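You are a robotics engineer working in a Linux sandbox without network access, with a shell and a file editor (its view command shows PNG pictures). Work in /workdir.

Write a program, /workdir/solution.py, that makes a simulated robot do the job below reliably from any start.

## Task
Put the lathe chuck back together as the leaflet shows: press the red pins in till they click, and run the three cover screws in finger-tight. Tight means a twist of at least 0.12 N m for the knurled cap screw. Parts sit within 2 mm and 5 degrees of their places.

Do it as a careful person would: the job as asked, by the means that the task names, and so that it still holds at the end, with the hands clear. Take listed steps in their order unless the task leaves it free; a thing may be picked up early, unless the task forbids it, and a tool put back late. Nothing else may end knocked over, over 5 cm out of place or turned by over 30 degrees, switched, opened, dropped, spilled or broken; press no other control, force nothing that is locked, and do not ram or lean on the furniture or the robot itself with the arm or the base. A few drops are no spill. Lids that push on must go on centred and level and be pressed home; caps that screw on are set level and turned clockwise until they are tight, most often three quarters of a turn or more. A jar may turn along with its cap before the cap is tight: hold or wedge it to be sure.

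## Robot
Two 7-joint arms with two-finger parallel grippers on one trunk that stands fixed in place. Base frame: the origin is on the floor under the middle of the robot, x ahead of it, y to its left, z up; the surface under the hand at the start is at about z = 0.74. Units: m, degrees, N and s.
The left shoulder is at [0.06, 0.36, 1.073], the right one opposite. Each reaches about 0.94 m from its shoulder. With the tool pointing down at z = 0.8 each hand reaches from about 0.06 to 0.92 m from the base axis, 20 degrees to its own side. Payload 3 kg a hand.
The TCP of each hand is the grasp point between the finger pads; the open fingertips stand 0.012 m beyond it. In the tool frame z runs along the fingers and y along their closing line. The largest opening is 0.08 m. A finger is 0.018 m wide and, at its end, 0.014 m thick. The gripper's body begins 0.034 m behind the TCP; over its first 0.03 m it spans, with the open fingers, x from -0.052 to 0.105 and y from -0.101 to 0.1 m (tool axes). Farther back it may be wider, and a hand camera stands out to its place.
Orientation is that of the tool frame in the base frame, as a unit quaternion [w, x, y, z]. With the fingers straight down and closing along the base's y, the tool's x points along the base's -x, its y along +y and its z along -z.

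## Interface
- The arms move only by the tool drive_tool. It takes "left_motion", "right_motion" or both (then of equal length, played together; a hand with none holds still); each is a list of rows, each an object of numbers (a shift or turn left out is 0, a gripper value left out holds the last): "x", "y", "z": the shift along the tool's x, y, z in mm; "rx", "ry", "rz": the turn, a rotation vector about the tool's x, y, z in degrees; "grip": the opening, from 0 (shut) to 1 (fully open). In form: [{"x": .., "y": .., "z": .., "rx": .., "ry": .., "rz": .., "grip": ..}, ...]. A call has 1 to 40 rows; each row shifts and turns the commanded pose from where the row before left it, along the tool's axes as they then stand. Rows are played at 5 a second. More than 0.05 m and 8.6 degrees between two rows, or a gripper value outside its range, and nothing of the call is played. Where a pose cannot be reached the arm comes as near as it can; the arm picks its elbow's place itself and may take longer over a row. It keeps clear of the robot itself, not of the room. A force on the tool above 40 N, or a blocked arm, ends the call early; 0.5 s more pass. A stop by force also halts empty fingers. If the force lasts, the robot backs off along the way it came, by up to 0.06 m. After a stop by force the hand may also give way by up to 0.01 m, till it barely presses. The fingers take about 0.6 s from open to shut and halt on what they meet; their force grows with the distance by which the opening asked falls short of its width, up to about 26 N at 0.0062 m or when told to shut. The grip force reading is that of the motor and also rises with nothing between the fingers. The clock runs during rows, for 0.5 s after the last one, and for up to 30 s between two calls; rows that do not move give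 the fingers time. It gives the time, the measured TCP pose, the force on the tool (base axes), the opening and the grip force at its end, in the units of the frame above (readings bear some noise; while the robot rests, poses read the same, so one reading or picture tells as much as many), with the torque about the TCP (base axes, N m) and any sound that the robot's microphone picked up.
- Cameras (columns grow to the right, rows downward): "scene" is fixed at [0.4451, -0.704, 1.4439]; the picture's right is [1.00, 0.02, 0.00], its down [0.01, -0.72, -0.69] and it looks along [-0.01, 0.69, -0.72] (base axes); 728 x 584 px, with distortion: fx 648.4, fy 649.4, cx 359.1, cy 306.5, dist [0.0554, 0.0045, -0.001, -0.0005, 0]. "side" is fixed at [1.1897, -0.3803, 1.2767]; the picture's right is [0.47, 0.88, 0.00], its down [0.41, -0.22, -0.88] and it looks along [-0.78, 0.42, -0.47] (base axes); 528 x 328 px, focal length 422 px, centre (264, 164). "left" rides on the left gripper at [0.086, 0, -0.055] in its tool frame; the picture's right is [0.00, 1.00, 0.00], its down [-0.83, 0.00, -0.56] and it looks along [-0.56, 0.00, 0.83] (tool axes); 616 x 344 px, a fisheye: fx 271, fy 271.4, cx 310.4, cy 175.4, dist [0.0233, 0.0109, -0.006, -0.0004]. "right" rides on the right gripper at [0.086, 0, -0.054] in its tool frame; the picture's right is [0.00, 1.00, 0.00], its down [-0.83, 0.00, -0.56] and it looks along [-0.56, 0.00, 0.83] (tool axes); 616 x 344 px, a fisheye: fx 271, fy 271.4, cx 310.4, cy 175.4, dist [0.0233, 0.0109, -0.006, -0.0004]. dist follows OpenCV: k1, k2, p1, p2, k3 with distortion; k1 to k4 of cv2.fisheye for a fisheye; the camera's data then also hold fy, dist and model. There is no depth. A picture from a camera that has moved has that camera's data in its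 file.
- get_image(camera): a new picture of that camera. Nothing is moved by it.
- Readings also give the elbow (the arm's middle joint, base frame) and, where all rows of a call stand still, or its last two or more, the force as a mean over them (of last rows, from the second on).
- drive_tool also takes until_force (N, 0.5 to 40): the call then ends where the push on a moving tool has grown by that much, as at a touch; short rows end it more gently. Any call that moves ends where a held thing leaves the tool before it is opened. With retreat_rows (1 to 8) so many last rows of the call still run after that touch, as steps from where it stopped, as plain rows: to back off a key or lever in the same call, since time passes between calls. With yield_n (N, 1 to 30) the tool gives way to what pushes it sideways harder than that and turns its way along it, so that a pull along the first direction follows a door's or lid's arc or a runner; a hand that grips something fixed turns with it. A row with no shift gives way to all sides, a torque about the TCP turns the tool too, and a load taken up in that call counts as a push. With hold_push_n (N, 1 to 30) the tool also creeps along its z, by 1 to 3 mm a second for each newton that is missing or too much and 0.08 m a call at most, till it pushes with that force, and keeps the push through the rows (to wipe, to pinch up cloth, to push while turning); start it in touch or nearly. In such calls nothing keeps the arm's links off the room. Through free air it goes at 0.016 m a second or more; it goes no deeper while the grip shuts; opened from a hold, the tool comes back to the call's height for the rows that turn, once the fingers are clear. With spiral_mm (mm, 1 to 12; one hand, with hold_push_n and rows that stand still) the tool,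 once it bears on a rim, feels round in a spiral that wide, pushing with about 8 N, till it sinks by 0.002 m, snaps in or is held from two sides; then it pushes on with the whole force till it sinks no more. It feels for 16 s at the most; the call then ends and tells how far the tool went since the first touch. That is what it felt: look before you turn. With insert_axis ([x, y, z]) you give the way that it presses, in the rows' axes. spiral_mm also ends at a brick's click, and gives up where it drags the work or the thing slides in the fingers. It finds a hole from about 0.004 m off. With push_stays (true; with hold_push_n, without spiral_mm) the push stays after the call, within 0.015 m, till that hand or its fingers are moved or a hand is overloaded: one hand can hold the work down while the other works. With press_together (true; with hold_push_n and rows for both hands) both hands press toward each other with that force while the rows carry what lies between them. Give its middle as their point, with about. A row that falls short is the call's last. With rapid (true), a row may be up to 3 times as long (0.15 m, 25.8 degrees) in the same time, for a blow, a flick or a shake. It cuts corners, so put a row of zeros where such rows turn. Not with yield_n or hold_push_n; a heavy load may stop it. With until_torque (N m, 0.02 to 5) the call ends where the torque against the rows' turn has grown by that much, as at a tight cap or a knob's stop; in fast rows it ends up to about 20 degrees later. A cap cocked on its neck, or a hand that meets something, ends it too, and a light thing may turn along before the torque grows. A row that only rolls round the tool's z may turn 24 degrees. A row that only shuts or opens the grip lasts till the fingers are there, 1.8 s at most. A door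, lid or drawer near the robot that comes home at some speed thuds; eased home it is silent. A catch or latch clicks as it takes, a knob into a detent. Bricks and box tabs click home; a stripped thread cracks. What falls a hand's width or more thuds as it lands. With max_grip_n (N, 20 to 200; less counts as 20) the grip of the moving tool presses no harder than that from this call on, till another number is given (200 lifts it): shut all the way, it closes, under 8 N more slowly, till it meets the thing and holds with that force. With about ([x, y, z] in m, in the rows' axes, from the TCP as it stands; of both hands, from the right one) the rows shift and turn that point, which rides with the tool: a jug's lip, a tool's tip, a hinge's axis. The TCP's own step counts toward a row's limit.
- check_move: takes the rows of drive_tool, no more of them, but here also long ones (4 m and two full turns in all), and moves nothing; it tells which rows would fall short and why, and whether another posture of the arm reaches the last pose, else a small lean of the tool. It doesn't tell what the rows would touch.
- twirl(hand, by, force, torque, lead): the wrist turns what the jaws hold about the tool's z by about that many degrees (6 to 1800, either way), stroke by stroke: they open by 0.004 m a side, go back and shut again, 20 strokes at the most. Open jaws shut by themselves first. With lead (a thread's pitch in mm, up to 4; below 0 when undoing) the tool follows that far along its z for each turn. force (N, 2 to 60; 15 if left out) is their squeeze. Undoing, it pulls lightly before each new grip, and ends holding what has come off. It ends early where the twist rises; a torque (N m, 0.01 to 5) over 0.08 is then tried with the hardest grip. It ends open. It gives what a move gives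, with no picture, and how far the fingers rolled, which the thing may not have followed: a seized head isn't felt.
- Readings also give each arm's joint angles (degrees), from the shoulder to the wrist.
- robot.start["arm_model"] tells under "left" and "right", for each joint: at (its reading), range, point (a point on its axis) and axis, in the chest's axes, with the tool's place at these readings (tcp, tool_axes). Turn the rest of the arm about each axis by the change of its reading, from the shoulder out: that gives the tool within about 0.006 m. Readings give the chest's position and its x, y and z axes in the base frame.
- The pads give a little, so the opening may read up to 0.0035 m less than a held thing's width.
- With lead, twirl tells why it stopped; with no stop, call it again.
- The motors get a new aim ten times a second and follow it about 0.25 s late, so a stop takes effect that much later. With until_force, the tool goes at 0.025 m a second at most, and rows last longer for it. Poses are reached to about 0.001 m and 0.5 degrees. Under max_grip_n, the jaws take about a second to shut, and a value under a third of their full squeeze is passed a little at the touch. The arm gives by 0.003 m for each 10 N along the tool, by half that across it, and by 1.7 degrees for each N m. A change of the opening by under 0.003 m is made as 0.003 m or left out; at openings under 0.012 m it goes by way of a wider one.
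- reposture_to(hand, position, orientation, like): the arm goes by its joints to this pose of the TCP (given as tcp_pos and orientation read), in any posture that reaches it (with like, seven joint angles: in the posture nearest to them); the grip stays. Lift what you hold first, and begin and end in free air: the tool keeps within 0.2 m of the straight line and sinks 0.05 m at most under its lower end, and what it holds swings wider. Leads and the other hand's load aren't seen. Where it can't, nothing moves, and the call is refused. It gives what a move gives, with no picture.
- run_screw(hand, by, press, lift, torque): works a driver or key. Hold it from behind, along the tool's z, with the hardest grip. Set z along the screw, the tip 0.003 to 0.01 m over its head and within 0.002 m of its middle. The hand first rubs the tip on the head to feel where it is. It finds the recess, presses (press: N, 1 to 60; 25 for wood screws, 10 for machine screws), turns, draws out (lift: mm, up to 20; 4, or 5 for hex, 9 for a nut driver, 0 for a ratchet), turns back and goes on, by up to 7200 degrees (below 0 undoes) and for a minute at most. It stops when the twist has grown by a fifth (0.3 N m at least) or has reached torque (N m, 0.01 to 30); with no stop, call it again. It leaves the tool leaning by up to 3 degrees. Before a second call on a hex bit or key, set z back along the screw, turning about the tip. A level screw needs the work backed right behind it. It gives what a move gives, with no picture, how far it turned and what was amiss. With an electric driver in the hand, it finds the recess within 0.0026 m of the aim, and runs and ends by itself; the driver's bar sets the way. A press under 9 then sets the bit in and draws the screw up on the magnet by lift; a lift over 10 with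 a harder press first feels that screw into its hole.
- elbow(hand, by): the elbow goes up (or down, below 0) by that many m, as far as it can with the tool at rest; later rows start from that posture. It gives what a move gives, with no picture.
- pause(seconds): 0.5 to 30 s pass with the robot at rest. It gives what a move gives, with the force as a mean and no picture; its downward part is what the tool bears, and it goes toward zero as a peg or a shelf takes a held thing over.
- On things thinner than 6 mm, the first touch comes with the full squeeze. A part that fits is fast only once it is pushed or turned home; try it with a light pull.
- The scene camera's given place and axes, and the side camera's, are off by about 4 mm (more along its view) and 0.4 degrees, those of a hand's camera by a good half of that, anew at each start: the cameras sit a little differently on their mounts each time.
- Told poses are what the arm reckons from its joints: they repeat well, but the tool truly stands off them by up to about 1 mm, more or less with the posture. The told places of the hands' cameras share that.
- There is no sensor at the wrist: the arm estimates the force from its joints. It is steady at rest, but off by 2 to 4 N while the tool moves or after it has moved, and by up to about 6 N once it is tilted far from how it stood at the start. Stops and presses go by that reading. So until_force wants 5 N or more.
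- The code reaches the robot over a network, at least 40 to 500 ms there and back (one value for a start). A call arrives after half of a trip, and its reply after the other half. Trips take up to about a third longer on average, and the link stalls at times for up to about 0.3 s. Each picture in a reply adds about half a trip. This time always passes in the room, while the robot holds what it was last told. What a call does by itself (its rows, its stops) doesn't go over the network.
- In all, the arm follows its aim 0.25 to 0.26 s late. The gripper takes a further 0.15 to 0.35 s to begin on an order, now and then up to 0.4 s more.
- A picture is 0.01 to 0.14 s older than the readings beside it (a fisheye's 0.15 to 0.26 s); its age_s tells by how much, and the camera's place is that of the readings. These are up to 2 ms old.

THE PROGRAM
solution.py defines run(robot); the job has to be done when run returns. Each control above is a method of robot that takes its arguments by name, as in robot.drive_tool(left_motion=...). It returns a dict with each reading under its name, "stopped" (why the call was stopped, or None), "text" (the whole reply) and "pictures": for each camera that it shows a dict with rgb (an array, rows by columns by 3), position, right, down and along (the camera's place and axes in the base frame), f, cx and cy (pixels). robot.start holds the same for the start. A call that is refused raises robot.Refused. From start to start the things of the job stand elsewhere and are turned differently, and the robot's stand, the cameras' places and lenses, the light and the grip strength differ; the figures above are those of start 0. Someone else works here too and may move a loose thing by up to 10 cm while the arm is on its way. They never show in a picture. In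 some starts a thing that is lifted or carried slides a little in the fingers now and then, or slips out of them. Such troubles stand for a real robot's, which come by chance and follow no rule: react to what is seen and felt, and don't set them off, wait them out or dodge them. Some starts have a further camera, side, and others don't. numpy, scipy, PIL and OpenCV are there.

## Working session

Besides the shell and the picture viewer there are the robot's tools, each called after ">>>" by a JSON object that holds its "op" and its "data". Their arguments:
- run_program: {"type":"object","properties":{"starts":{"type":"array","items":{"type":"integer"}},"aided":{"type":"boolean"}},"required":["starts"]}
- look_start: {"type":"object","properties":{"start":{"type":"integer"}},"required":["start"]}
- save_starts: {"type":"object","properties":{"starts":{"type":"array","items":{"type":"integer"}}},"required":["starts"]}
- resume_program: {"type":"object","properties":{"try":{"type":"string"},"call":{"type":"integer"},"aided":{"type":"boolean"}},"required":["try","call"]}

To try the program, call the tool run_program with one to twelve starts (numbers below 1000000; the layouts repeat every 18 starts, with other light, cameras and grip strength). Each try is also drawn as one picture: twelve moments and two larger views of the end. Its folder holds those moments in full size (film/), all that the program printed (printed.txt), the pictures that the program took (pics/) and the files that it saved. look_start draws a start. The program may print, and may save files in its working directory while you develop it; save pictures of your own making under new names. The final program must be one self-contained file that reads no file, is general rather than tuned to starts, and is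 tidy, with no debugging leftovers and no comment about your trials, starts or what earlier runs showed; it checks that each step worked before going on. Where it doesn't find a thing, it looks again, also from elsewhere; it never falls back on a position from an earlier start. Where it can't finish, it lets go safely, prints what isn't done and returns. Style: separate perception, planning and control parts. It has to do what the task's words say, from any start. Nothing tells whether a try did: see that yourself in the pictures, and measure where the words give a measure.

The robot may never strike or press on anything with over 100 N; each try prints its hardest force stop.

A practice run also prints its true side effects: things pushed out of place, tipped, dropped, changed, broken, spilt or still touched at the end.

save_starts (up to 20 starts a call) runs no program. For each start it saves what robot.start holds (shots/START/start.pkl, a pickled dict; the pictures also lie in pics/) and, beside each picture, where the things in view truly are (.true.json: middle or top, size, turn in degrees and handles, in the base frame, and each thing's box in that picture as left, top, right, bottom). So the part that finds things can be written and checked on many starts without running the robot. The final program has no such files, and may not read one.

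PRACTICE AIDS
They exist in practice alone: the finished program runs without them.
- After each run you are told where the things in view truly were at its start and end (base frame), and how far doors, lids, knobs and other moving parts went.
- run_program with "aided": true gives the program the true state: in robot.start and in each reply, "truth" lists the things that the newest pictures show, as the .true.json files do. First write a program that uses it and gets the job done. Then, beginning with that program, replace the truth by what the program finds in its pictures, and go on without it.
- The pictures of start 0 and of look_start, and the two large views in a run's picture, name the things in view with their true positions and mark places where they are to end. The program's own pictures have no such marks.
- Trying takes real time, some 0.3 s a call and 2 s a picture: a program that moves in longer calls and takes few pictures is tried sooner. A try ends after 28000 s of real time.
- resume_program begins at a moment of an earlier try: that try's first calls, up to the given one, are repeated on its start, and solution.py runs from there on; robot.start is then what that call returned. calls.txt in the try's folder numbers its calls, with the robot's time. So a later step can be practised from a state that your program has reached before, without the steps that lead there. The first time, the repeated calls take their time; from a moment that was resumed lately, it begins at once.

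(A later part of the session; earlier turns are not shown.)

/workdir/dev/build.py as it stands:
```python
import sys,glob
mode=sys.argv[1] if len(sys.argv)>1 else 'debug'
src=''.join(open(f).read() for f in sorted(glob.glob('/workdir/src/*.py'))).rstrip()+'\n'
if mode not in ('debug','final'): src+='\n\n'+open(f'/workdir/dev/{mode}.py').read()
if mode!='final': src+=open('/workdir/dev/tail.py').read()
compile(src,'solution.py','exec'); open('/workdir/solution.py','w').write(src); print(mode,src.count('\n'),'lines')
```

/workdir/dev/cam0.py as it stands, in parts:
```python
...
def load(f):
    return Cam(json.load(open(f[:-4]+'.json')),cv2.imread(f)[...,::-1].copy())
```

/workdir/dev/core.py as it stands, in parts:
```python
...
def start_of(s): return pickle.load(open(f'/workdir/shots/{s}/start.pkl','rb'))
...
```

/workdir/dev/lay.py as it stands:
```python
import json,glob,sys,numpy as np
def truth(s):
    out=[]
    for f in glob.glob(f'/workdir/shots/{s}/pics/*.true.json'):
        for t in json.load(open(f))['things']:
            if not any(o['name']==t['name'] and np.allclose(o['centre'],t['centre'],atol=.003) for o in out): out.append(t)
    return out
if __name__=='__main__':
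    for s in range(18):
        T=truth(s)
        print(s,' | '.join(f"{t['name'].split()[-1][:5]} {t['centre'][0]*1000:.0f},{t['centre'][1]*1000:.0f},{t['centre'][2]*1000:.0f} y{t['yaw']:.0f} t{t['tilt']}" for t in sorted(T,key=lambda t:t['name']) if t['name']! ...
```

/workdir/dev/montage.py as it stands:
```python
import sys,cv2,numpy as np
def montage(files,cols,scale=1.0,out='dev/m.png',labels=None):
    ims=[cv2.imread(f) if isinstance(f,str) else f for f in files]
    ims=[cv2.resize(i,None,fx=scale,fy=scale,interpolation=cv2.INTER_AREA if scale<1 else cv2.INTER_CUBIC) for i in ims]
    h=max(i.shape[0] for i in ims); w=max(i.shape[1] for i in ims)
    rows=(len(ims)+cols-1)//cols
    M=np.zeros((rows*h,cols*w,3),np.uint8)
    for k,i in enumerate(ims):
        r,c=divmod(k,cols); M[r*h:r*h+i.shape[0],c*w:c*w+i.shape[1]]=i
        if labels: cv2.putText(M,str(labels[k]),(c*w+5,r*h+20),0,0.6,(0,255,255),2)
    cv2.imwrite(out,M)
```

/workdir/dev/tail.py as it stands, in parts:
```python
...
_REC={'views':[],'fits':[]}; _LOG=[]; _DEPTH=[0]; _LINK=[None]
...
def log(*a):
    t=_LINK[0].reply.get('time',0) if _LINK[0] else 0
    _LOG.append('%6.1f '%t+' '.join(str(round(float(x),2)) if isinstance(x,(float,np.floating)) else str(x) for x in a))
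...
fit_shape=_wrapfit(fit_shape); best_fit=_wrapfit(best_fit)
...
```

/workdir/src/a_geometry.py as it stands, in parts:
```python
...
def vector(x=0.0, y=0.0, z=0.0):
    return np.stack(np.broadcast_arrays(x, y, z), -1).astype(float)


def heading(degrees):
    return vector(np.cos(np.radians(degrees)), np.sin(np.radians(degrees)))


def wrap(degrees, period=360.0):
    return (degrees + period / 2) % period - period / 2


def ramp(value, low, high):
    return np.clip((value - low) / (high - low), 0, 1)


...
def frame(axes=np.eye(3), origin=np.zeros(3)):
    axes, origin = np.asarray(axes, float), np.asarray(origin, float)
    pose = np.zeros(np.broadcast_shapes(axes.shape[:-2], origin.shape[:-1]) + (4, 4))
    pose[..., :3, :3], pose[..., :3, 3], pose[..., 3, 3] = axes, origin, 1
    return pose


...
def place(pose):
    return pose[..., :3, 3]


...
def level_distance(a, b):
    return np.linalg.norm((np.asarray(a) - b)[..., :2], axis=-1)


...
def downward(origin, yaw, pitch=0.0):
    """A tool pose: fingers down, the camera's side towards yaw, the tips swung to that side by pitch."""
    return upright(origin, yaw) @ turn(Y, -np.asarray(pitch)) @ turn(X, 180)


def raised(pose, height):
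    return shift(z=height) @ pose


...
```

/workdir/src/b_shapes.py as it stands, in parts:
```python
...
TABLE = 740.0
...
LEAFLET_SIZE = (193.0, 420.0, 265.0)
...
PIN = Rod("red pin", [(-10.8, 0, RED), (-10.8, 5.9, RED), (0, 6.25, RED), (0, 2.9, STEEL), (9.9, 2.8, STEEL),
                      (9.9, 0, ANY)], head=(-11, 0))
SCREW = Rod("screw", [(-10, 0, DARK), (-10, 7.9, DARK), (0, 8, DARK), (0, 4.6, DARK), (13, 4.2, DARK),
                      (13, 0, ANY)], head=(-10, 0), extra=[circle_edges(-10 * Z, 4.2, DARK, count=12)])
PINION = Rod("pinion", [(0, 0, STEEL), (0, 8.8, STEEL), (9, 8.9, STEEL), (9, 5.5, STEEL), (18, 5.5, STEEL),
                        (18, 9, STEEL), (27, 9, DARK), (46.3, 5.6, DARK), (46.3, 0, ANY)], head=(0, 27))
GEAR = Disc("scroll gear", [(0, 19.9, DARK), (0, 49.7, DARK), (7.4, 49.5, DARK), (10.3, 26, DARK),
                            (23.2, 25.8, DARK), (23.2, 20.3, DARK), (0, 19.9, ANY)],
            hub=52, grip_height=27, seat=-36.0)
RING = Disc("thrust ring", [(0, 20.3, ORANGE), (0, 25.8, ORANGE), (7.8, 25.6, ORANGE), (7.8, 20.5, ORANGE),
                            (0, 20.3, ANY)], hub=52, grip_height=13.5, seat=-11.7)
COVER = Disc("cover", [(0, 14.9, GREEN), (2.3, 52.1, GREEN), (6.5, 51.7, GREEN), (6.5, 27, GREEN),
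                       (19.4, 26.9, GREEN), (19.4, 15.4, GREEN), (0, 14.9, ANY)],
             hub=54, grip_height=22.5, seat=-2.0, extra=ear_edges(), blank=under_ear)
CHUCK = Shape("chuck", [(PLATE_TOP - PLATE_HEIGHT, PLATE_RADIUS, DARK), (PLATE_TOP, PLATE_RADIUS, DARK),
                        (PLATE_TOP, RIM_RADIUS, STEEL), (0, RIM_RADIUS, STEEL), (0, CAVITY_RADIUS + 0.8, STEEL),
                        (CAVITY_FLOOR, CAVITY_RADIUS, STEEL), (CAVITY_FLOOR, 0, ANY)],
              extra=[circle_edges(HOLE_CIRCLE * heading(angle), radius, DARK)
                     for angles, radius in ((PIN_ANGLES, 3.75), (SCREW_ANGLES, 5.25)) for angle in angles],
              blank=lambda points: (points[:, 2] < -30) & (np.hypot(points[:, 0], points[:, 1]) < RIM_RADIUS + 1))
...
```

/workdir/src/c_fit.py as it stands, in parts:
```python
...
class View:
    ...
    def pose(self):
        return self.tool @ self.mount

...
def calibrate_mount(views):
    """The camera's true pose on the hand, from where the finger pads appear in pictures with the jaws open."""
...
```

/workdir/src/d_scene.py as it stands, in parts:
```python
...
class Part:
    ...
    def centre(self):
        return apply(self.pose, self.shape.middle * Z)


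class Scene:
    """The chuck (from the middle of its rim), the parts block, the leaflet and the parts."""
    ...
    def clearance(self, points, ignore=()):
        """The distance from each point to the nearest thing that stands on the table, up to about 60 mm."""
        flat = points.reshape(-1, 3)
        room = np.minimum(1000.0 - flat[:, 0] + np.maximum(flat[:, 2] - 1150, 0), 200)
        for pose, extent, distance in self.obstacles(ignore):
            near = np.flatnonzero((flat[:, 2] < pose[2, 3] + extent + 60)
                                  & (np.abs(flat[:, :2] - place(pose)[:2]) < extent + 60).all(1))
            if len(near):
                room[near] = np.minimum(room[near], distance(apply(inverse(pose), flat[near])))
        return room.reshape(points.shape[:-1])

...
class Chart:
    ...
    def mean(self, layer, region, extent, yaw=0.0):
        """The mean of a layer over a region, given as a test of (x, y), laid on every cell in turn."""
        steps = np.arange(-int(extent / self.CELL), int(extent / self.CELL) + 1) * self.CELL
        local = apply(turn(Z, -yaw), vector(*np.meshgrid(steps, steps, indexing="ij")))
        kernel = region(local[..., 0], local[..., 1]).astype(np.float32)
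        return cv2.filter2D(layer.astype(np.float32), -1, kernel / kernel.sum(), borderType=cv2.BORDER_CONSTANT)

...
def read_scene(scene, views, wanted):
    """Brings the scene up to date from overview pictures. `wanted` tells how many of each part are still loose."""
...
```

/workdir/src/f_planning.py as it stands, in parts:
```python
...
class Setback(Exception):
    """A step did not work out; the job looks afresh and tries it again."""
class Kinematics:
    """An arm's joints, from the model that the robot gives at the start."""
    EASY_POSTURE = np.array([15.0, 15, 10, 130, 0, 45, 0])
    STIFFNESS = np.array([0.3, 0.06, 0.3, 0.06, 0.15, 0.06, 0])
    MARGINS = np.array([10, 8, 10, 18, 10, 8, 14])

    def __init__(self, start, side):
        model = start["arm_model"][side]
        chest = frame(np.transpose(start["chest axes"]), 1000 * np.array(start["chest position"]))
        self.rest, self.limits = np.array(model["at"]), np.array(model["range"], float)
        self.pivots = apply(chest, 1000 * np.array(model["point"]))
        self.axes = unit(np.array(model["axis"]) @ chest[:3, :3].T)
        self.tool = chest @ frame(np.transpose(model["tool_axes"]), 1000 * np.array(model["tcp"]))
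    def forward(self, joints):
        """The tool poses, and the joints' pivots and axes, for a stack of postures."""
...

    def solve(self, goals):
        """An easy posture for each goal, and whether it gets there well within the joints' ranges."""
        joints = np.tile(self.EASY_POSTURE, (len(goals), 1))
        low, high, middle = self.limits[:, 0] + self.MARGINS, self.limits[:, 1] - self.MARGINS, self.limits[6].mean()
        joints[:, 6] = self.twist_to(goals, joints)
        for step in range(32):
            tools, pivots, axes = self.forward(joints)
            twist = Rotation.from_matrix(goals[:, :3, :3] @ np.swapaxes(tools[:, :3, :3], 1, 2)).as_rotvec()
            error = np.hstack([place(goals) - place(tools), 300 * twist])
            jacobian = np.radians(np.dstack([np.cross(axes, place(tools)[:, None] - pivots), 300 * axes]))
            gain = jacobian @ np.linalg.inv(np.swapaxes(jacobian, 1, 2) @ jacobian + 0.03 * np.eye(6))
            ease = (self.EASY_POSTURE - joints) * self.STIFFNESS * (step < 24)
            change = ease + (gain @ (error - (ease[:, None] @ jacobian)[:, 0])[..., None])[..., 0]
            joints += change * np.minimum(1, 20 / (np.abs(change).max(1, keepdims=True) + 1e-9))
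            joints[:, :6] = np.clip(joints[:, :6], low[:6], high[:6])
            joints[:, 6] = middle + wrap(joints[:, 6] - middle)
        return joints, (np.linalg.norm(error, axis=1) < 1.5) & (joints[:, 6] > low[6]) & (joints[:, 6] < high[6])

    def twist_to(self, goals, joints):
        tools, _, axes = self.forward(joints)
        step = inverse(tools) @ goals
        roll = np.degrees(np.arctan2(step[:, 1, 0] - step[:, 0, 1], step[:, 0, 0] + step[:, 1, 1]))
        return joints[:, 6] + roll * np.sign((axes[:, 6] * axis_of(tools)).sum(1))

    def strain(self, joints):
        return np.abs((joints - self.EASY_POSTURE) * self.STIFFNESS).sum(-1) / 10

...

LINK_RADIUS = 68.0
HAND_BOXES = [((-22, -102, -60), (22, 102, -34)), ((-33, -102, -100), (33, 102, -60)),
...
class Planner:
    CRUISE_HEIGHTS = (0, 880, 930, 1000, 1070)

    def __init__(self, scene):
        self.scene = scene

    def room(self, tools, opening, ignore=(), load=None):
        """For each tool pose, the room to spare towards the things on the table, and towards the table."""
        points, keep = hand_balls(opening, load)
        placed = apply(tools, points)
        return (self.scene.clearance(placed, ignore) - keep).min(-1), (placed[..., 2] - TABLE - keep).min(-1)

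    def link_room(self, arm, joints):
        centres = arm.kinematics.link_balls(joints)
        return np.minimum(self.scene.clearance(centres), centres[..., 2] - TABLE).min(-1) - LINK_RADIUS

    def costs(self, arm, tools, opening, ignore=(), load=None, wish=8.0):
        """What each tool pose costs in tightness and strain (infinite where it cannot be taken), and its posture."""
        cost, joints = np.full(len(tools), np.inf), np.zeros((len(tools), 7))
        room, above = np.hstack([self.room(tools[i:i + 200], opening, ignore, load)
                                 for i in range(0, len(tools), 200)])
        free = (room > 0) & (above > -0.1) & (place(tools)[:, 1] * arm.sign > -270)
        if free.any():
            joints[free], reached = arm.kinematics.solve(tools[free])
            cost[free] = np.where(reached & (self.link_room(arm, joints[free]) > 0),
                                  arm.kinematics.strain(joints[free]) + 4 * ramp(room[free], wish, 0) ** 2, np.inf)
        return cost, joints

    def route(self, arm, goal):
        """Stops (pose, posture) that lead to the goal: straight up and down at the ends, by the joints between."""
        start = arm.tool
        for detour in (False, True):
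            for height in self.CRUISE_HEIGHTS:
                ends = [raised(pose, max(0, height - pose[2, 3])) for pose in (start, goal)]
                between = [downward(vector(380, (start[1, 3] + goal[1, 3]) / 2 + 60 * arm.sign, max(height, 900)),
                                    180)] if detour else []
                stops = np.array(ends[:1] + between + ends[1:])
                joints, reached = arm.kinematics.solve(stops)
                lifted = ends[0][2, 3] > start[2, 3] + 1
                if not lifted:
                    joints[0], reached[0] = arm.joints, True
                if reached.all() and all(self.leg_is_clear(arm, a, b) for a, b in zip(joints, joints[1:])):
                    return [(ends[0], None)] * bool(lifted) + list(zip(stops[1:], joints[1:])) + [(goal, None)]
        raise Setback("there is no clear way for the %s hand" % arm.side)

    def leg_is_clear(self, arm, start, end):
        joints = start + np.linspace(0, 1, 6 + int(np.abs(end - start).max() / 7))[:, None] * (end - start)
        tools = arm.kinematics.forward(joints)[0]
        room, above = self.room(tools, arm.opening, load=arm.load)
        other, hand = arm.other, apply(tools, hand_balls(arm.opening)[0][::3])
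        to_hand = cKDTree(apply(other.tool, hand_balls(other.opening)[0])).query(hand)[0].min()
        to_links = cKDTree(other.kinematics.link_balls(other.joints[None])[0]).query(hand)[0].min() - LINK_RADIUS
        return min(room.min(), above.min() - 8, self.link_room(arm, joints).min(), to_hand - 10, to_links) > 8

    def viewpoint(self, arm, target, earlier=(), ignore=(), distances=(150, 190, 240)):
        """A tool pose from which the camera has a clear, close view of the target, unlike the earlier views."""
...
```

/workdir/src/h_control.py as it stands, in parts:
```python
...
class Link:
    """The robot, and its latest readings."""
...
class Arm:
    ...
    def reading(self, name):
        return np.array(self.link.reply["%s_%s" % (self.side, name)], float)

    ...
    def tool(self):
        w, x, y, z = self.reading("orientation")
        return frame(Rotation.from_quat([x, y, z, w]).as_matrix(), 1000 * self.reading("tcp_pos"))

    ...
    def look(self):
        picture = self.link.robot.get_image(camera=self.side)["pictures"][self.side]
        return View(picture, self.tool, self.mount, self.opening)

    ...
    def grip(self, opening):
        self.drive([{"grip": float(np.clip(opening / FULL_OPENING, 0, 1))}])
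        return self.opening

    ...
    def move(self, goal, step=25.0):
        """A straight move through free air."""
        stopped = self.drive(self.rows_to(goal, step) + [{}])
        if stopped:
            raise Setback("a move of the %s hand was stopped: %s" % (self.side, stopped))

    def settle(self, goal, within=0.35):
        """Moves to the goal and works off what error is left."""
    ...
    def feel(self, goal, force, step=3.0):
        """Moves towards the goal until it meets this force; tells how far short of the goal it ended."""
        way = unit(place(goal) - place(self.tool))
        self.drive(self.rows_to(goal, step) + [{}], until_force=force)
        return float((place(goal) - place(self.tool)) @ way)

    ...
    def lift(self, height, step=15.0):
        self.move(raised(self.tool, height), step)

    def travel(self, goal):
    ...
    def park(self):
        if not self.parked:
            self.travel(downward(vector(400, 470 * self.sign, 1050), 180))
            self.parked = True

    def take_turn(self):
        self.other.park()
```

```bash
cd /workdir && python - <<'E'
import re
p='src/f_planning.py'; s=open(p).read()
old=s[s.index("    def solve(self, goals):"):s.index("    def twist_to(self")]
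new='''    def solve(self, goals):
        """An easy posture for each goal, and whether it gets there well within the joints' ranges."""
        joints = np.tile(self.EASY_POSTURE, (len(goals), 1))
        (low, high), middle = (self.limits + self.MARGINS).T, self.limits[6].mean()
        joints[:, 6] = self.twist_to(goals, joints)
        for step in range(40):
            tools, pivots, axes = self.forward(joints)
            twist = Rotation.from_matrix(goals[:, :3, :3] @ np.swapaxes(tools[:, :3, :3], 1, 2)).as_rotvec()
            error = np.hstack([place(goals) - place(tools), 300 * twist])
            jacobian = np.radians(np.dstack([np.cross(axes, place(tools)[:, None] - pivots), 300 * axes]))
            ease = (self.EASY_POSTURE - joints) * self.STIFFNESS * (step < 28)
            change = self.joint_step(jacobian, error, ease)
            free = ~(((joints <= low) & (change < 0)) | ((joints >= high) & (change > 0))) | (np.arange(7) == 6)
            change = self.joint_step(jacobian * free[..., None], error, ease * free)
            joints += change * np.minimum(1, 20 / (np.abs(change).max(1, keepdims=True) + 1e-9))
            joints[:, :6] = np.clip(joints[:, :6], low[:6], high[:6])
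            joints[:, 6] = middle + wrap(joints[:, 6] - middle)
        return joints, (np.linalg.norm(error, axis=1) < 1.5) & (joints[:, 6] > low[6]) & (joints[:, 6] < high[6])

    @staticmethod
    def joint_step(jacobian, error, ease):
        """The change of the joints nearest to `ease` that takes the tool's error away."""
        gain = jacobian @ np.linalg.inv(np.swapaxes(jacobian, 1, 2) @ jacobian + 0.03 * np.eye(6))
        return ease + (gain @ (error - (ease[:, None] @ jacobian)[:, 0])[..., None])[..., 0]

'''
s=s.replace(old,new).replace("    MARGINS = np.array([10, 8, 10, 18, 10, 8, 14])","    MARGINS = np.array([(10, -10), (8, -8), (10, -10), (18, -7), (10, -10), (8, -8), (14, -14)])")
open(p,'w').write(s)
E
cat > dev/t4.py <<'E'
from core import *
for side in ('right','left'):
    k=Kinematics(start_of(0),side); sg=1 if side=='left' else -1
    for z in (753,900):
        print(side,z)
        for y in (-200,0,150,250,330,450):
            xs=np.array([270,290,310,340,400,500,700,800,830,860,890])
            j,ok=k.solve(downward(vector(xs,y*sg,z),180))
            print(y,''.join('#' if o else '.' for o in ok),np.round(j[1]).astype(int),np.round(j[3]).astype(int))
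E
python dev/t4.py
```

```text
right 753
-200 ######..... [ 46  43  21 111 -28  31  86] [ 44  45  20 106 -26  33  80]
0 #######.... [ 38  25  13 146 -32  11  81] [ 34  27  13 142 -27  13  72]
150 #########.. [ 42  18  -4 167 -14  -5  53] [ 34  19   0 161 -11   0  45]
250 .########.. [ 57  26 -45 167 -72 -19  86] [ 23  18 -11 167 -35  -6  48]
330 .########.. [ -18   19    5  162 -117    2  104] [ 15  19 -22 167 -55  -8  49]
450 #########.. [ 19  31 -52 167 -75 -25  44] [-14  18 -14 167 -43  -6  15]
right 900
-200 ######..... [ 41  25  28 114 -17  44  79] [ 39  28  26 110 -17  46  74]
0 #######.... [ 32  -3  26 151   2  31  56] [ 28   2  24 146  -1  33  53]
150 #########.. [-13 -44  69 167  58  50   3] [ 23 -15  15 165   8  30  31]
250 ...#######. [-39 -91  81 167  78  95 -27] [-40 -65  77 167  72  68 -26]
330 ....######. [-58 -91  79 167  76  97 -45] [-59 -91  82 167  81  94 -46]
450 ...#######. [-86 -91  80 167  77  96 -74] [-83 -91  82 167  83  93 -70]
left 753
-200 ######..... [ 46  43  21 111 -28  31  86] [ 44  45  20 106 -26  33  80]
0 #######.... [ 38  25  13 146 -32  11  81] [ 34  27  13 142 -27  13  72]
150 #########.. [ 42  18  -4 167 -14  -5  53] [ 34  19   0 161 -11   0  45]
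250 .########.. [ 57  26 -45 167 -72 -19  86] [ 23  18 -10 167 -35  -6  48]
330 .########.. [ -18   19    5  162 -117    2  103] [ 14  19 -21 167 -55  -8  49]
450 #########.. [ 19  31 -52 167 -74 -25  44] [-15  18 -14 167 -43  -6  15]
left 900
-200 ######..... [ 41  25  28 115 -17  44  79] [ 39  28  26 110 -17  46  74]
0 #######.... [ 32  -3  26 151   2  31  56] [ 28   2  24 146  -1  33  53]
150 #########.. [-13 -44  69 167  58  50   3] [ 23 -15  15 165   8  30  31]
250 ...#######. [-39 -91  81 167  78  95 -27] [-40 -64  77 167  71  68 -26]
330 ....######. [-58 -91  79 167  76  97 -45] [-59 -91  82 167  81  94 -46]
450 ...#######. [-86 -91  80 167  77  96 -74] [-83 -89  82 167  82  91 -70]
```

```bash
cd /workdir && python - <<'E'
import pickle,glob,numpy as np
d=[]
for f in glob.glob('shots/*/start.pkl'):
    s=pickle.load(open(f,'rb')); l,r=np.array(s['left_tcp_pos'])*1000,np.array(s['right_tcp_pos'])*1000
    d.append((np.linalg.norm(l-r),l[1]-r[1],f,l,r,s['left_orientation'],s['right_orientation']))
d.sort(key=lambda t:t[0])
for t in d[:4]: print(t)
print(max(abs(t[5][1]) for t in d),max(abs(t[6][1]) for t in d))
print(list(s.keys()))
E
cat dev/t2.py dev/t3.py
```

```text
(np.float64(360.98713273467246), np.float64(360.1), 'shots/1/start.pkl', array([ 542.7,  149.9, 1051.6]), array([ 553. , -210.2, 1074.7]), [0.0, 0.0, 1.0, 0.0], [0.0, 0.0, 1.0, 0.0])
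(np.float64(374.7245521713249), np.float64(373.5), 'shots/500039/start.pkl', array([ 484.9,  -12.6, 1098.9]), array([ 506.7, -386.1, 1077.9]), [0.0, 0.0, 1.0, 0.0], [0.001, 0.0, 1.0, 0.0])
(np.float64(375.8085283758207), np.float64(364.6), 'shots/500030/start.pkl', array([ 477.6,  254. , 1055.7]), array([ 566.8, -110.6, 1074.2]), [0.0, -0.001, 1.0, 0.0], [0.0, -0.001, 1.0, 0.0])
(np.float64(381.4857664448308), np.float64(341.7), 'shots/500021/start.pkl', array([ 584.7,    4.5, 1102.8]), array([ 415.2, -337.2, 1109.3]), [0.0, 0.0, 1.0, 0.0], [0.0, 0.001, 1.0, 0.001])
0.002 0.002
['stopped', 'text', 'time', 'left_tcp_pos', 'left_orientation', 'left_force', 'left_ft_torque', 'left_width', 'left_grip_force', 'left_joint angles', 'left_elbow', 'right_tcp_pos', 'right_orientation', 'right_force', 'right_ft_torque', 'right_width', 'right_grip_force', 'right_joint angles', 'right_elbow', 'chest position', 'chest axes', 'pictures', 'arm_model']
from core import *
R='runs/003_start0/pics/'
V=[view(R+f'{n:03d}_left.png') for n in (3,6,8,11,13,16,18,21)]
g=upright(vector(520,100.5,809.5))
rim_report(CHUCK,[(v,fit_shape(CHUCK,[v],g,(3,3,3,.01,.01,3)).pose) for v in V],4)
out=[]
for sh,ns,g in ((GEAR,(25,27),upright(vector(609,278,740))),(RING,(31,34),upright(vector(364,267,740))),(COVER,(38,40),upright(vector(569,494,740),46))):
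    W=[view(R+f'{n:03d}_left.png') for n in ns]; f=fit_shape(sh,W,g,(3,3,.1,.01,.01,5)); print(sh.name,place(f.pose),yaw_of(f.pose),f.score); rim_report(sh,[(w,f.pose) for w in W])
out+=[overlay(w,[(sh,f.pose)],size=480) for w in W]
W=[view(R+f'{n:03d}_right.png') for n in (47,52,57)]
f=fit_shape(BLOCK,W,upright(vector(427,-188,740),13),(3,3,.1,.01,.01,3)); print(place(f.pose),yaw_of(f.pose),f.score)
out+=[overlay(w,[(BLOCK,f.pose)],size=480) for w in W[::2]]
P=[]
for c in ((370,-135),(384,-198),(399,-262)):
    g=lying(vector(*c,761),13)@shift(z=-23); f2=fit_shape(PINION,W[:2],g,(2,3,3,5,2,.01),pivot=23); print('pinion',apply(f2.pose,23*Z),yaw_of(f2.pose,2),f2.score,apply(inverse(f.pose),apply(f2.pose,23*Z))); P+=[(w,f2.pose) for w in W[:2]]
rim_report(PINION,P,2); out+=[overlay(w,[(PINION,p)],size=480) for w,p in P[2:4]]
for sh,ns,c in ((PIN,(61,66),(571,-294,746)),(SCREW,(71,76),(487,-352,748))):
    W=[view(R+f'{n:03d}_right.png') for n in ns]; t=time.time()
    f=best_fit(sh,W,lying(vector(*c),np.arange(0,360,30))@shift(z=-sh.middle),(5,5,5,20,20,.01),pivot=sh.middle); print(sh.name,apply(f.pose,sh.middle*Z),yaw_of(f.pose,2),axis_of(f.pose),f.score,time.time()-t)
    rim_report(sh,[(w,f.pose) for w in W],2); out+=[overlay(w,[(sh,f.pose)],size=480) for w in W][:3-(sh is SCREW)]
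montage(out,4,1,'dev/m1.png')
from core import *
def check(s,V,out=None):
    sc=Scene(); t=time.time(); read_scene(sc,V,{GEAR:1,RING:1,COVER:1,PINION:3,PIN:3,SCREW:3}); T=truth(s%18)
    msg=f'{s} t{time.time()-t:.1f} chuck {place(sc.chuck)} {wrap(yaw_of(sc.chuck),120):.1f}' if sc.chuck is not None else f'{s} NO CHUCK'
    for nm,po in (('leaflet',sc.leaflet),('block',sc.block)):
        tt=[t for t in T if nm in t['name']]
        if po is None: msg+=f' NO {nm}'
        elif tt: msg+=f" {nm[0]} {place(po)[:2]-1000*np.array(tt[0]['centre'][:2])} {wrap(yaw_of(po)-tt[0]['yaw']-90):.1f}"
    for sh,nm in ((GEAR,'gear'),(RING,'ring'),(COVER,'cover'),(PINION,'pinion'),(PIN,'retaining'),(SCREW,'screw')):
        C=1000*np.array([t['centre'] for t in T if nm in t['name']]); msg+=f' {nm[:4]}:'+','.join((lambda d:f'{d:.0f}' if d<15 else f'X{p.centre[:2].round()}')(level_distance(C,p.centre).min()) for p in sc.loose(sh))
    print(msg); return sc
if __name__=='__main__':
  out=[]
  for s in (5,6,7,9,11,16):
    L=sorted(glob.glob(f'runs/012_start{s}/pics/*_left.png'))[1:]; R=sorted(glob.glob(f'runs/012_start{s}/pics/*_right.png'))[1:]
    V=[view(f) for f in (R[1],R[3],L[1],L[3])]; sc=check(s,V)
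    ch=Chart(V,sc,sc.support(Chart.GRID)+7)
    im=np.dstack([ch.table*.6+ch.grey*.3+ch.beige*.3,ch.green+ch.orange*.6+ch.grey*.3+ch.beige*.7+ch.dark,ch.red+ch.orange+ch.grey*.3+ch.beige*.7])
    out.append((np.clip(im,0,1)*255).astype(np.uint8)[::-1,::-1].copy())
  montage(out,3,1.1,'dev/m1.png')
```

```bash
cd /workdir && python - <<'E'
import sys; sys.path.insert(0,'dev')
from montage import montage
montage(['shots/15/pics/000_scene.png','shots/5/pics/000_scene.png'],2,0.9,'dev/m1.png')
E
```

```text
(no output)
```

View /workdir/dev/m1.png

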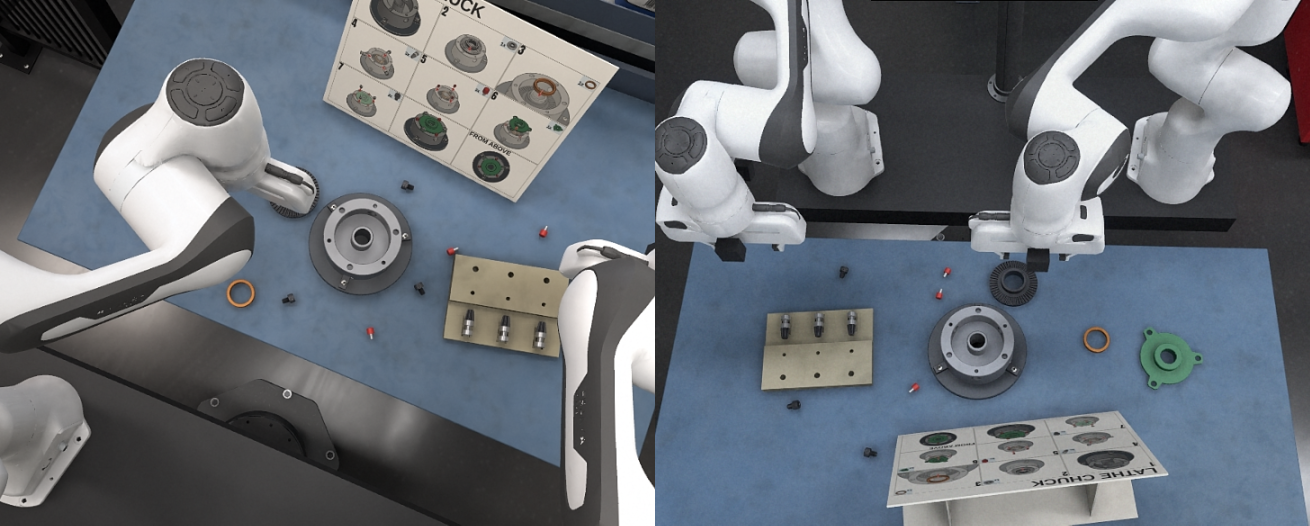

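```bash
cd /workdir && python - <<'E'
p='src/d_scene.py'; s=open(p).read()
s=s.replace('''        room = np.minimum(1000.0 - flat[:, 0] + np.maximum(flat[:, 2] - 1150, 0), 200)
''','''        room = np.minimum(1000.0 - flat[:, 0] + np.maximum(flat[:, 2] - 1150, 0), 200)
        if self.chuck is None:
            room = np.minimum(room, np.maximum(flat[:, 2] - TABLE - LEAFLET_SIZE[2], 450 - flat[:, 0]))
''')
s=s.replace('''        """The distance from each point to the nearest thing that stands on the table, up to about 60 mm."""''','''        """The distance from each point to the nearest thing that stands on the table, up to about 60 mm.
        Until the table has been seen, the leaflet may stand anywhere on its far side."""''')
open(p,'w').write(s)

p='src/f_planning.py'; s=open(p).read()
s=s.replace('''    CRUISE_HEIGHTS = (0, 880, 930, 1000, 1070)

    def __init__(self, scene):
        self.scene = scene
''','''    CRUISE_HEIGHTS = np.array([0, 820, 870, 920, 990, 1070])

    def __init__(self, scene, shoulders):
        self.scene, self.shoulders = scene, shoulders
''')
s=s.replace('''        return (self.scene.clearance(placed, ignore) - keep).min(-1), (placed[..., 2] - TABLE - keep).min(-1)
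''','''        clearance = np.min([self.scene.clearance(placed, ignore)]
                           + [level_distance(placed, shoulder) - BASE_RADIUS for shoulder in self.shoulders], 0)
        return (clearance - keep).min(-1), (placed[..., 2] - TABLE - keep).min(-1)
''')
s=s.replace("LINK_RADIUS = 68.0","LINK_RADIUS, BASE_RADIUS = 68.0, 125.0")
old=s[s.index("    def route(self, arm, goal):"):s.index("    def leg_is_clear")]
new='''    def lifts(self, arm, pose):
        """The pose and those straight above it that the arm can take, as (pose, posture)."""
        poses = raised(pose, np.unique(np.maximum(self.CRUISE_HEIGHTS - pose[2, 3], 0)))
        joints, reached = arm.kinematics.solve(poses)
        clear = self.room(poses, arm.opening, load=arm.load)[0] > 0
        reached &= clear & (arm.kinematics.strain(joints) < GREATEST_STRAIN)
        count = 1 + int(np.cumprod(reached[1:]).sum())
        return list(zip(poses[:count], joints[:count]))

    def route(self, arm, goal):
        """Stops (pose, posture) that lead to the goal: straight up and down at the ends, by the joints between.
        A stop without a posture is reached in a straight line."""
        rises, falls = [(arm.tool, arm.joints)] + self.lifts(arm, arm.tool)[1:], self.lifts(arm, goal)
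        ends = sorted(((rise, fall) for rise in rises for fall in falls), key=lambda end: end[0][0][2, 3] + end[1][0][2, 3])
        turning = downward(vector(430, np.array([150, 330]) * arm.sign, np.array([[950], [1070]])).reshape(-1, 3), 180)
        for between in [[]] + [[stop] for stop in zip(turning, arm.kinematics.solve(turning)[0])]:
            for rise, fall in ends:
                stops = [rise] + between + [fall]
                if all(self.leg_is_clear(arm, a[1], b[1]) for a, b in zip(stops, stops[1:])):
                    return [(rise[0], None)] + stops[1:] + [(goal, None)]
        raise Setback("there is no clear way for the %s hand" % arm.side)

'''
s=s.replace(old,new)
s=s.replace("LINK_RADIUS, BASE_RADIUS = 68.0, 125.0","LINK_RADIUS, BASE_RADIUS, GREATEST_STRAIN = 68.0, 125.0, 4.5")
s=s.replace('''            cost[free] = np.where(reached & (self.link_room(arm, joints[free]) > 0),
                                  arm.kinematics.strain(joints[free]) + 4 * ramp(room[free], wish, 0) ** 2, np.inf)
''','''            strain = arm.kinematics.strain(joints[free])
            cost[free] = np.where(reached & (strain < GREATEST_STRAIN) & (self.link_room(arm, joints[free]) > 0),
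                                  strain + 4 * ramp(room[free], wish, 0) ** 2, np.inf)
''')
open(p,'w').write(s)
E
cat > dev/t4.py <<'E'
from core import *
k=Kinematics(start_of(0),'left'); sg=1
xs=np.array([270,290,310,340,370,400,500,600,700,800,830,860])
print(xs)
for pitch in (0,20):
  for z in (753,820,900):
    print('pitch',pitch,z)
    for y in (-250,-100,50,150,250,330,450):
        j,ok=k.solve(downward(vector(xs,y*sg,z),180,pitch))
        print('%5d'%y,' '.join('%4.1f'%v if o else '   .' for v,o in zip(k.strain(j),ok)))
E
python dev/t4.py
```

```text
[270 290 310 340 370 400 500 600 700 800 830 860]
pitch 0 753
 -250  2.3  2.2  2.2  2.1  2.1  2.0  2.0    .    .    .    .    .
 -100  1.8  1.7  1.7  1.6  1.5  1.5  1.3  1.3  1.6    .    .    .
   50  1.9  1.7  1.5  1.3  1.2  1.1  0.8  0.8  0.9    .    .    .
  150  2.8  2.0  1.6  1.5  1.3  1.1  0.7  0.6  0.7  1.1  1.4    .
  250    .  4.7  3.3  1.9  1.0  0.9  0.8  0.7  0.9  1.2  1.4    .
  330    .  3.4  4.4  2.4  1.4  1.1  1.0  1.0  1.1  1.3  1.5    .
  450  4.3  3.8  3.4  2.8  1.8  1.8  1.6  1.4  1.5  1.7  1.8    .
pitch 0 820
 -250  2.1  2.1  2.0  2.0  2.0  1.9  2.0    .    .    .    .    .
 -100  1.6  1.6  1.5  1.4  1.4  1.3  1.2  1.2  1.5    .    .    .
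   50  1.4  1.3  1.2  1.1  1.0  0.9  0.6  0.6  0.8  1.4    .    .
  150  6.0  5.5    .  0.9  0.7  0.6  0.4  0.4  0.6  1.0  1.3    .
  250    .    .    .  6.5    .  0.7  0.6  0.6  0.8  1.1  1.3    .
  330    .    .    .    .    .  1.1  0.9  0.8  1.0  1.3  1.4  1.7
  450    .    .    .  6.6    .  1.7  1.4  1.3  1.4  1.6  1.8  2.1
pitch 0 900
 -250  2.0  2.0  2.0  1.9  1.9  1.9  1.9    .    .    .    .    .
 -100  1.4  1.4  1.3  1.2  1.2  1.1  1.1  1.2  1.5    .    .    .
   50  1.6  1.4  1.3  1.1  0.9  0.8  0.4  0.5  0.7  1.4    .    .
  150  5.2  4.1  2.9  1.0  0.8  0.6  0.2  0.3  0.6  1.0  1.2    .
  250    .    .    .  5.5  3.2  0.7  0.6  0.5  0.7  1.1  1.3  1.7
  330    .    .    .    .  5.2  1.1  0.9  0.7  0.9  1.3  1.4  1.7
  450    .    .    .  7.4  3.6  1.8  1.4  1.1  1.3  1.6  1.8  2.0
pitch 20 753
 -250  1.9  1.9  1.9  1.9  1.9  1.9  2.3    .    .    .    .    .
 -100  1.3  1.2  1.2  1.1  1.1  1.1  1.2  1.5    .    .    .    .
   50  1.2  1.1  1.0  0.9  0.7  0.6  0.5  0.6  1.1    .    .    .
  150  1.1  0.9  0.8  0.7  0.5  0.4  0.3  0.6  0.9    .    .    .
  250  2.6  0.8  0.7  0.6  0.6  0.6  0.5  0.8  1.1    .    .    .
  330  5.2  3.3  1.0  1.0  0.9  0.9  0.8  1.0  1.3    .    .    .
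  450  4.0  1.9  1.7  1.5  1.4  1.4  1.2  1.4  1.7    .    .    .
pitch 20 820
 -250  1.8  1.8  1.8  1.8  1.8  1.9  2.2    .    .    .    .    .
 -100  1.3  1.2  1.2  1.1  1.1  1.1  1.1  1.4    .    .    .    .
   50  1.3  1.2  1.0  0.9  0.7  0.6  0.5  0.6  1.0    .    .    .
  150  1.2  1.0  0.9  0.7  0.5  0.4  0.2  0.5  0.9    .    .    .
  250  6.0    .  0.7  0.6  0.6  0.6  0.5  0.8  1.1    .    .    .
  330    .    .    .  1.0  0.9  0.9  0.7  1.0  1.3    .    .    .
  450  6.1  5.3  1.9  1.7  1.5  1.4  1.1  1.3  1.6    .    .    .
pitch 20 900
 -250  1.8  1.8  1.8  1.8  1.8  1.8  2.2    .    .    .    .    .
 -100  1.3  1.3  1.2  1.2  1.2  1.1  1.2  1.4    .    .    .    .
   50  1.4  1.3  1.2  1.0  0.8  0.7  0.5  0.7  1.0    .    .    .
  150  1.2  1.1  1.0  0.8  0.6  0.5  0.3  0.6  0.9    .    .    .
  250  5.1  3.2  0.8  0.7  0.7  0.7  0.6  0.8  1.1    .    .    .
  330    .  5.6  3.6  1.1  1.0  1.0  0.8  1.0  1.3    .    .    .
  450  7.0  3.9  1.9  1.8  1.7  1.5  1.2  1.3  1.6    .    .    .
```

```bash
cd /workdir && sed -i 's/GREATEST_STRAIN = 68.0, 125.0, 4.5/GREATEST_STRAIN = 68.0, 125.0, 3.0/; s/to_hand - 10, to_links) > 8/to_hand - 5, to_links) > 14/' src/f_planning.py && cat > dev/x2.py <<'E'
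def run(robot):
    link=Link(robot); scene=Scene(); kin=[Kinematics(robot.start,s) for s in ('left','right')]; planner=Planner(scene,[k.pivots[0] for k in kin])
    arms=[Arm(link,planner,s) for s in ('left','right')]; arms[0].other,arms[1].other=arms[1],arms[0]
    views=[]
    for arm in arms: arm.lift(max(0,1070-arm.tool[2,3]))
    for arm in arms:
        arm.take_turn(); own=[]
        for x,y in ((420,200),(660,330)):
            t=downward(np.zeros(3),180,20); t=frame(origin=vector(x,y*arm.sign,1140)-place(t@arm.mount))@t
            arm.travel(t); own.append(arm.look())
        arm.mount=calibrate_mount(own).pose; log('mount',place(arm.mount))
        for v in own: v.mount=arm.mount
        views+=own
    read_scene(scene,views,{GEAR:1,RING:1,COVER:1,PINION:3,PIN:3,SCREW:3})
    _REC['scene']=dict(chuck=scene.chuck,block=scene.block,leaflet=scene.leaflet,parts=[(p.shape.name,p.pose) for p in scene.parts]); _REC['looks']=[]
    for arm in arms[::-1]:
        arm.take_turn(); c=place(scene.chuck)
        for yaw,z in ((180,75),(180,130),(90,75),(270,75),(0 if arm.sign>0 else 330,75),(30 if arm.sign>0 else 0,75)):
            t=downward(c+z*Z,yaw)
            if not np.isfinite(planner.costs(arm,t[None],80)[0][0]): continue
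            try: arm.travel(t)
            except Setback: continue
            arm.move(t); v=arm.look(); fit_shape(CHUCK,[v],scene.chuck,(3,3,3,.01,.01,2))
        t=downward(c+60*heading(150*arm.sign)+40*Z,180); arm.travel(t); arm.grip(0); arm.settle(t); arm.look()
        for f in (5,12):
            arm.feel(raised(t,-35),f,1.5); log('TOUCH',place(arm.tool),arm.reading('force'))
        arm.lift(30); arm.grip(80)
        for k,p in enumerate(scene.parts):
            if (p.centre[1]>50)!=(arm.sign>0): continue
            vs=[]
            try:
                for _ in range(2):
                    arm.travel(planner.viewpoint(arm,p.centre,vs,[p],(190,240) if isinstance(p.shape,Disc) else (140,180,230))); vs.append(arm.look())
            except Setback: pass
            _REC['looks'].append((k,arm.side,arm.mount,[v.id for v in vs]))
    arm.park()
E
python dev/build.py x2
```

```text
x2 1143 lines
```

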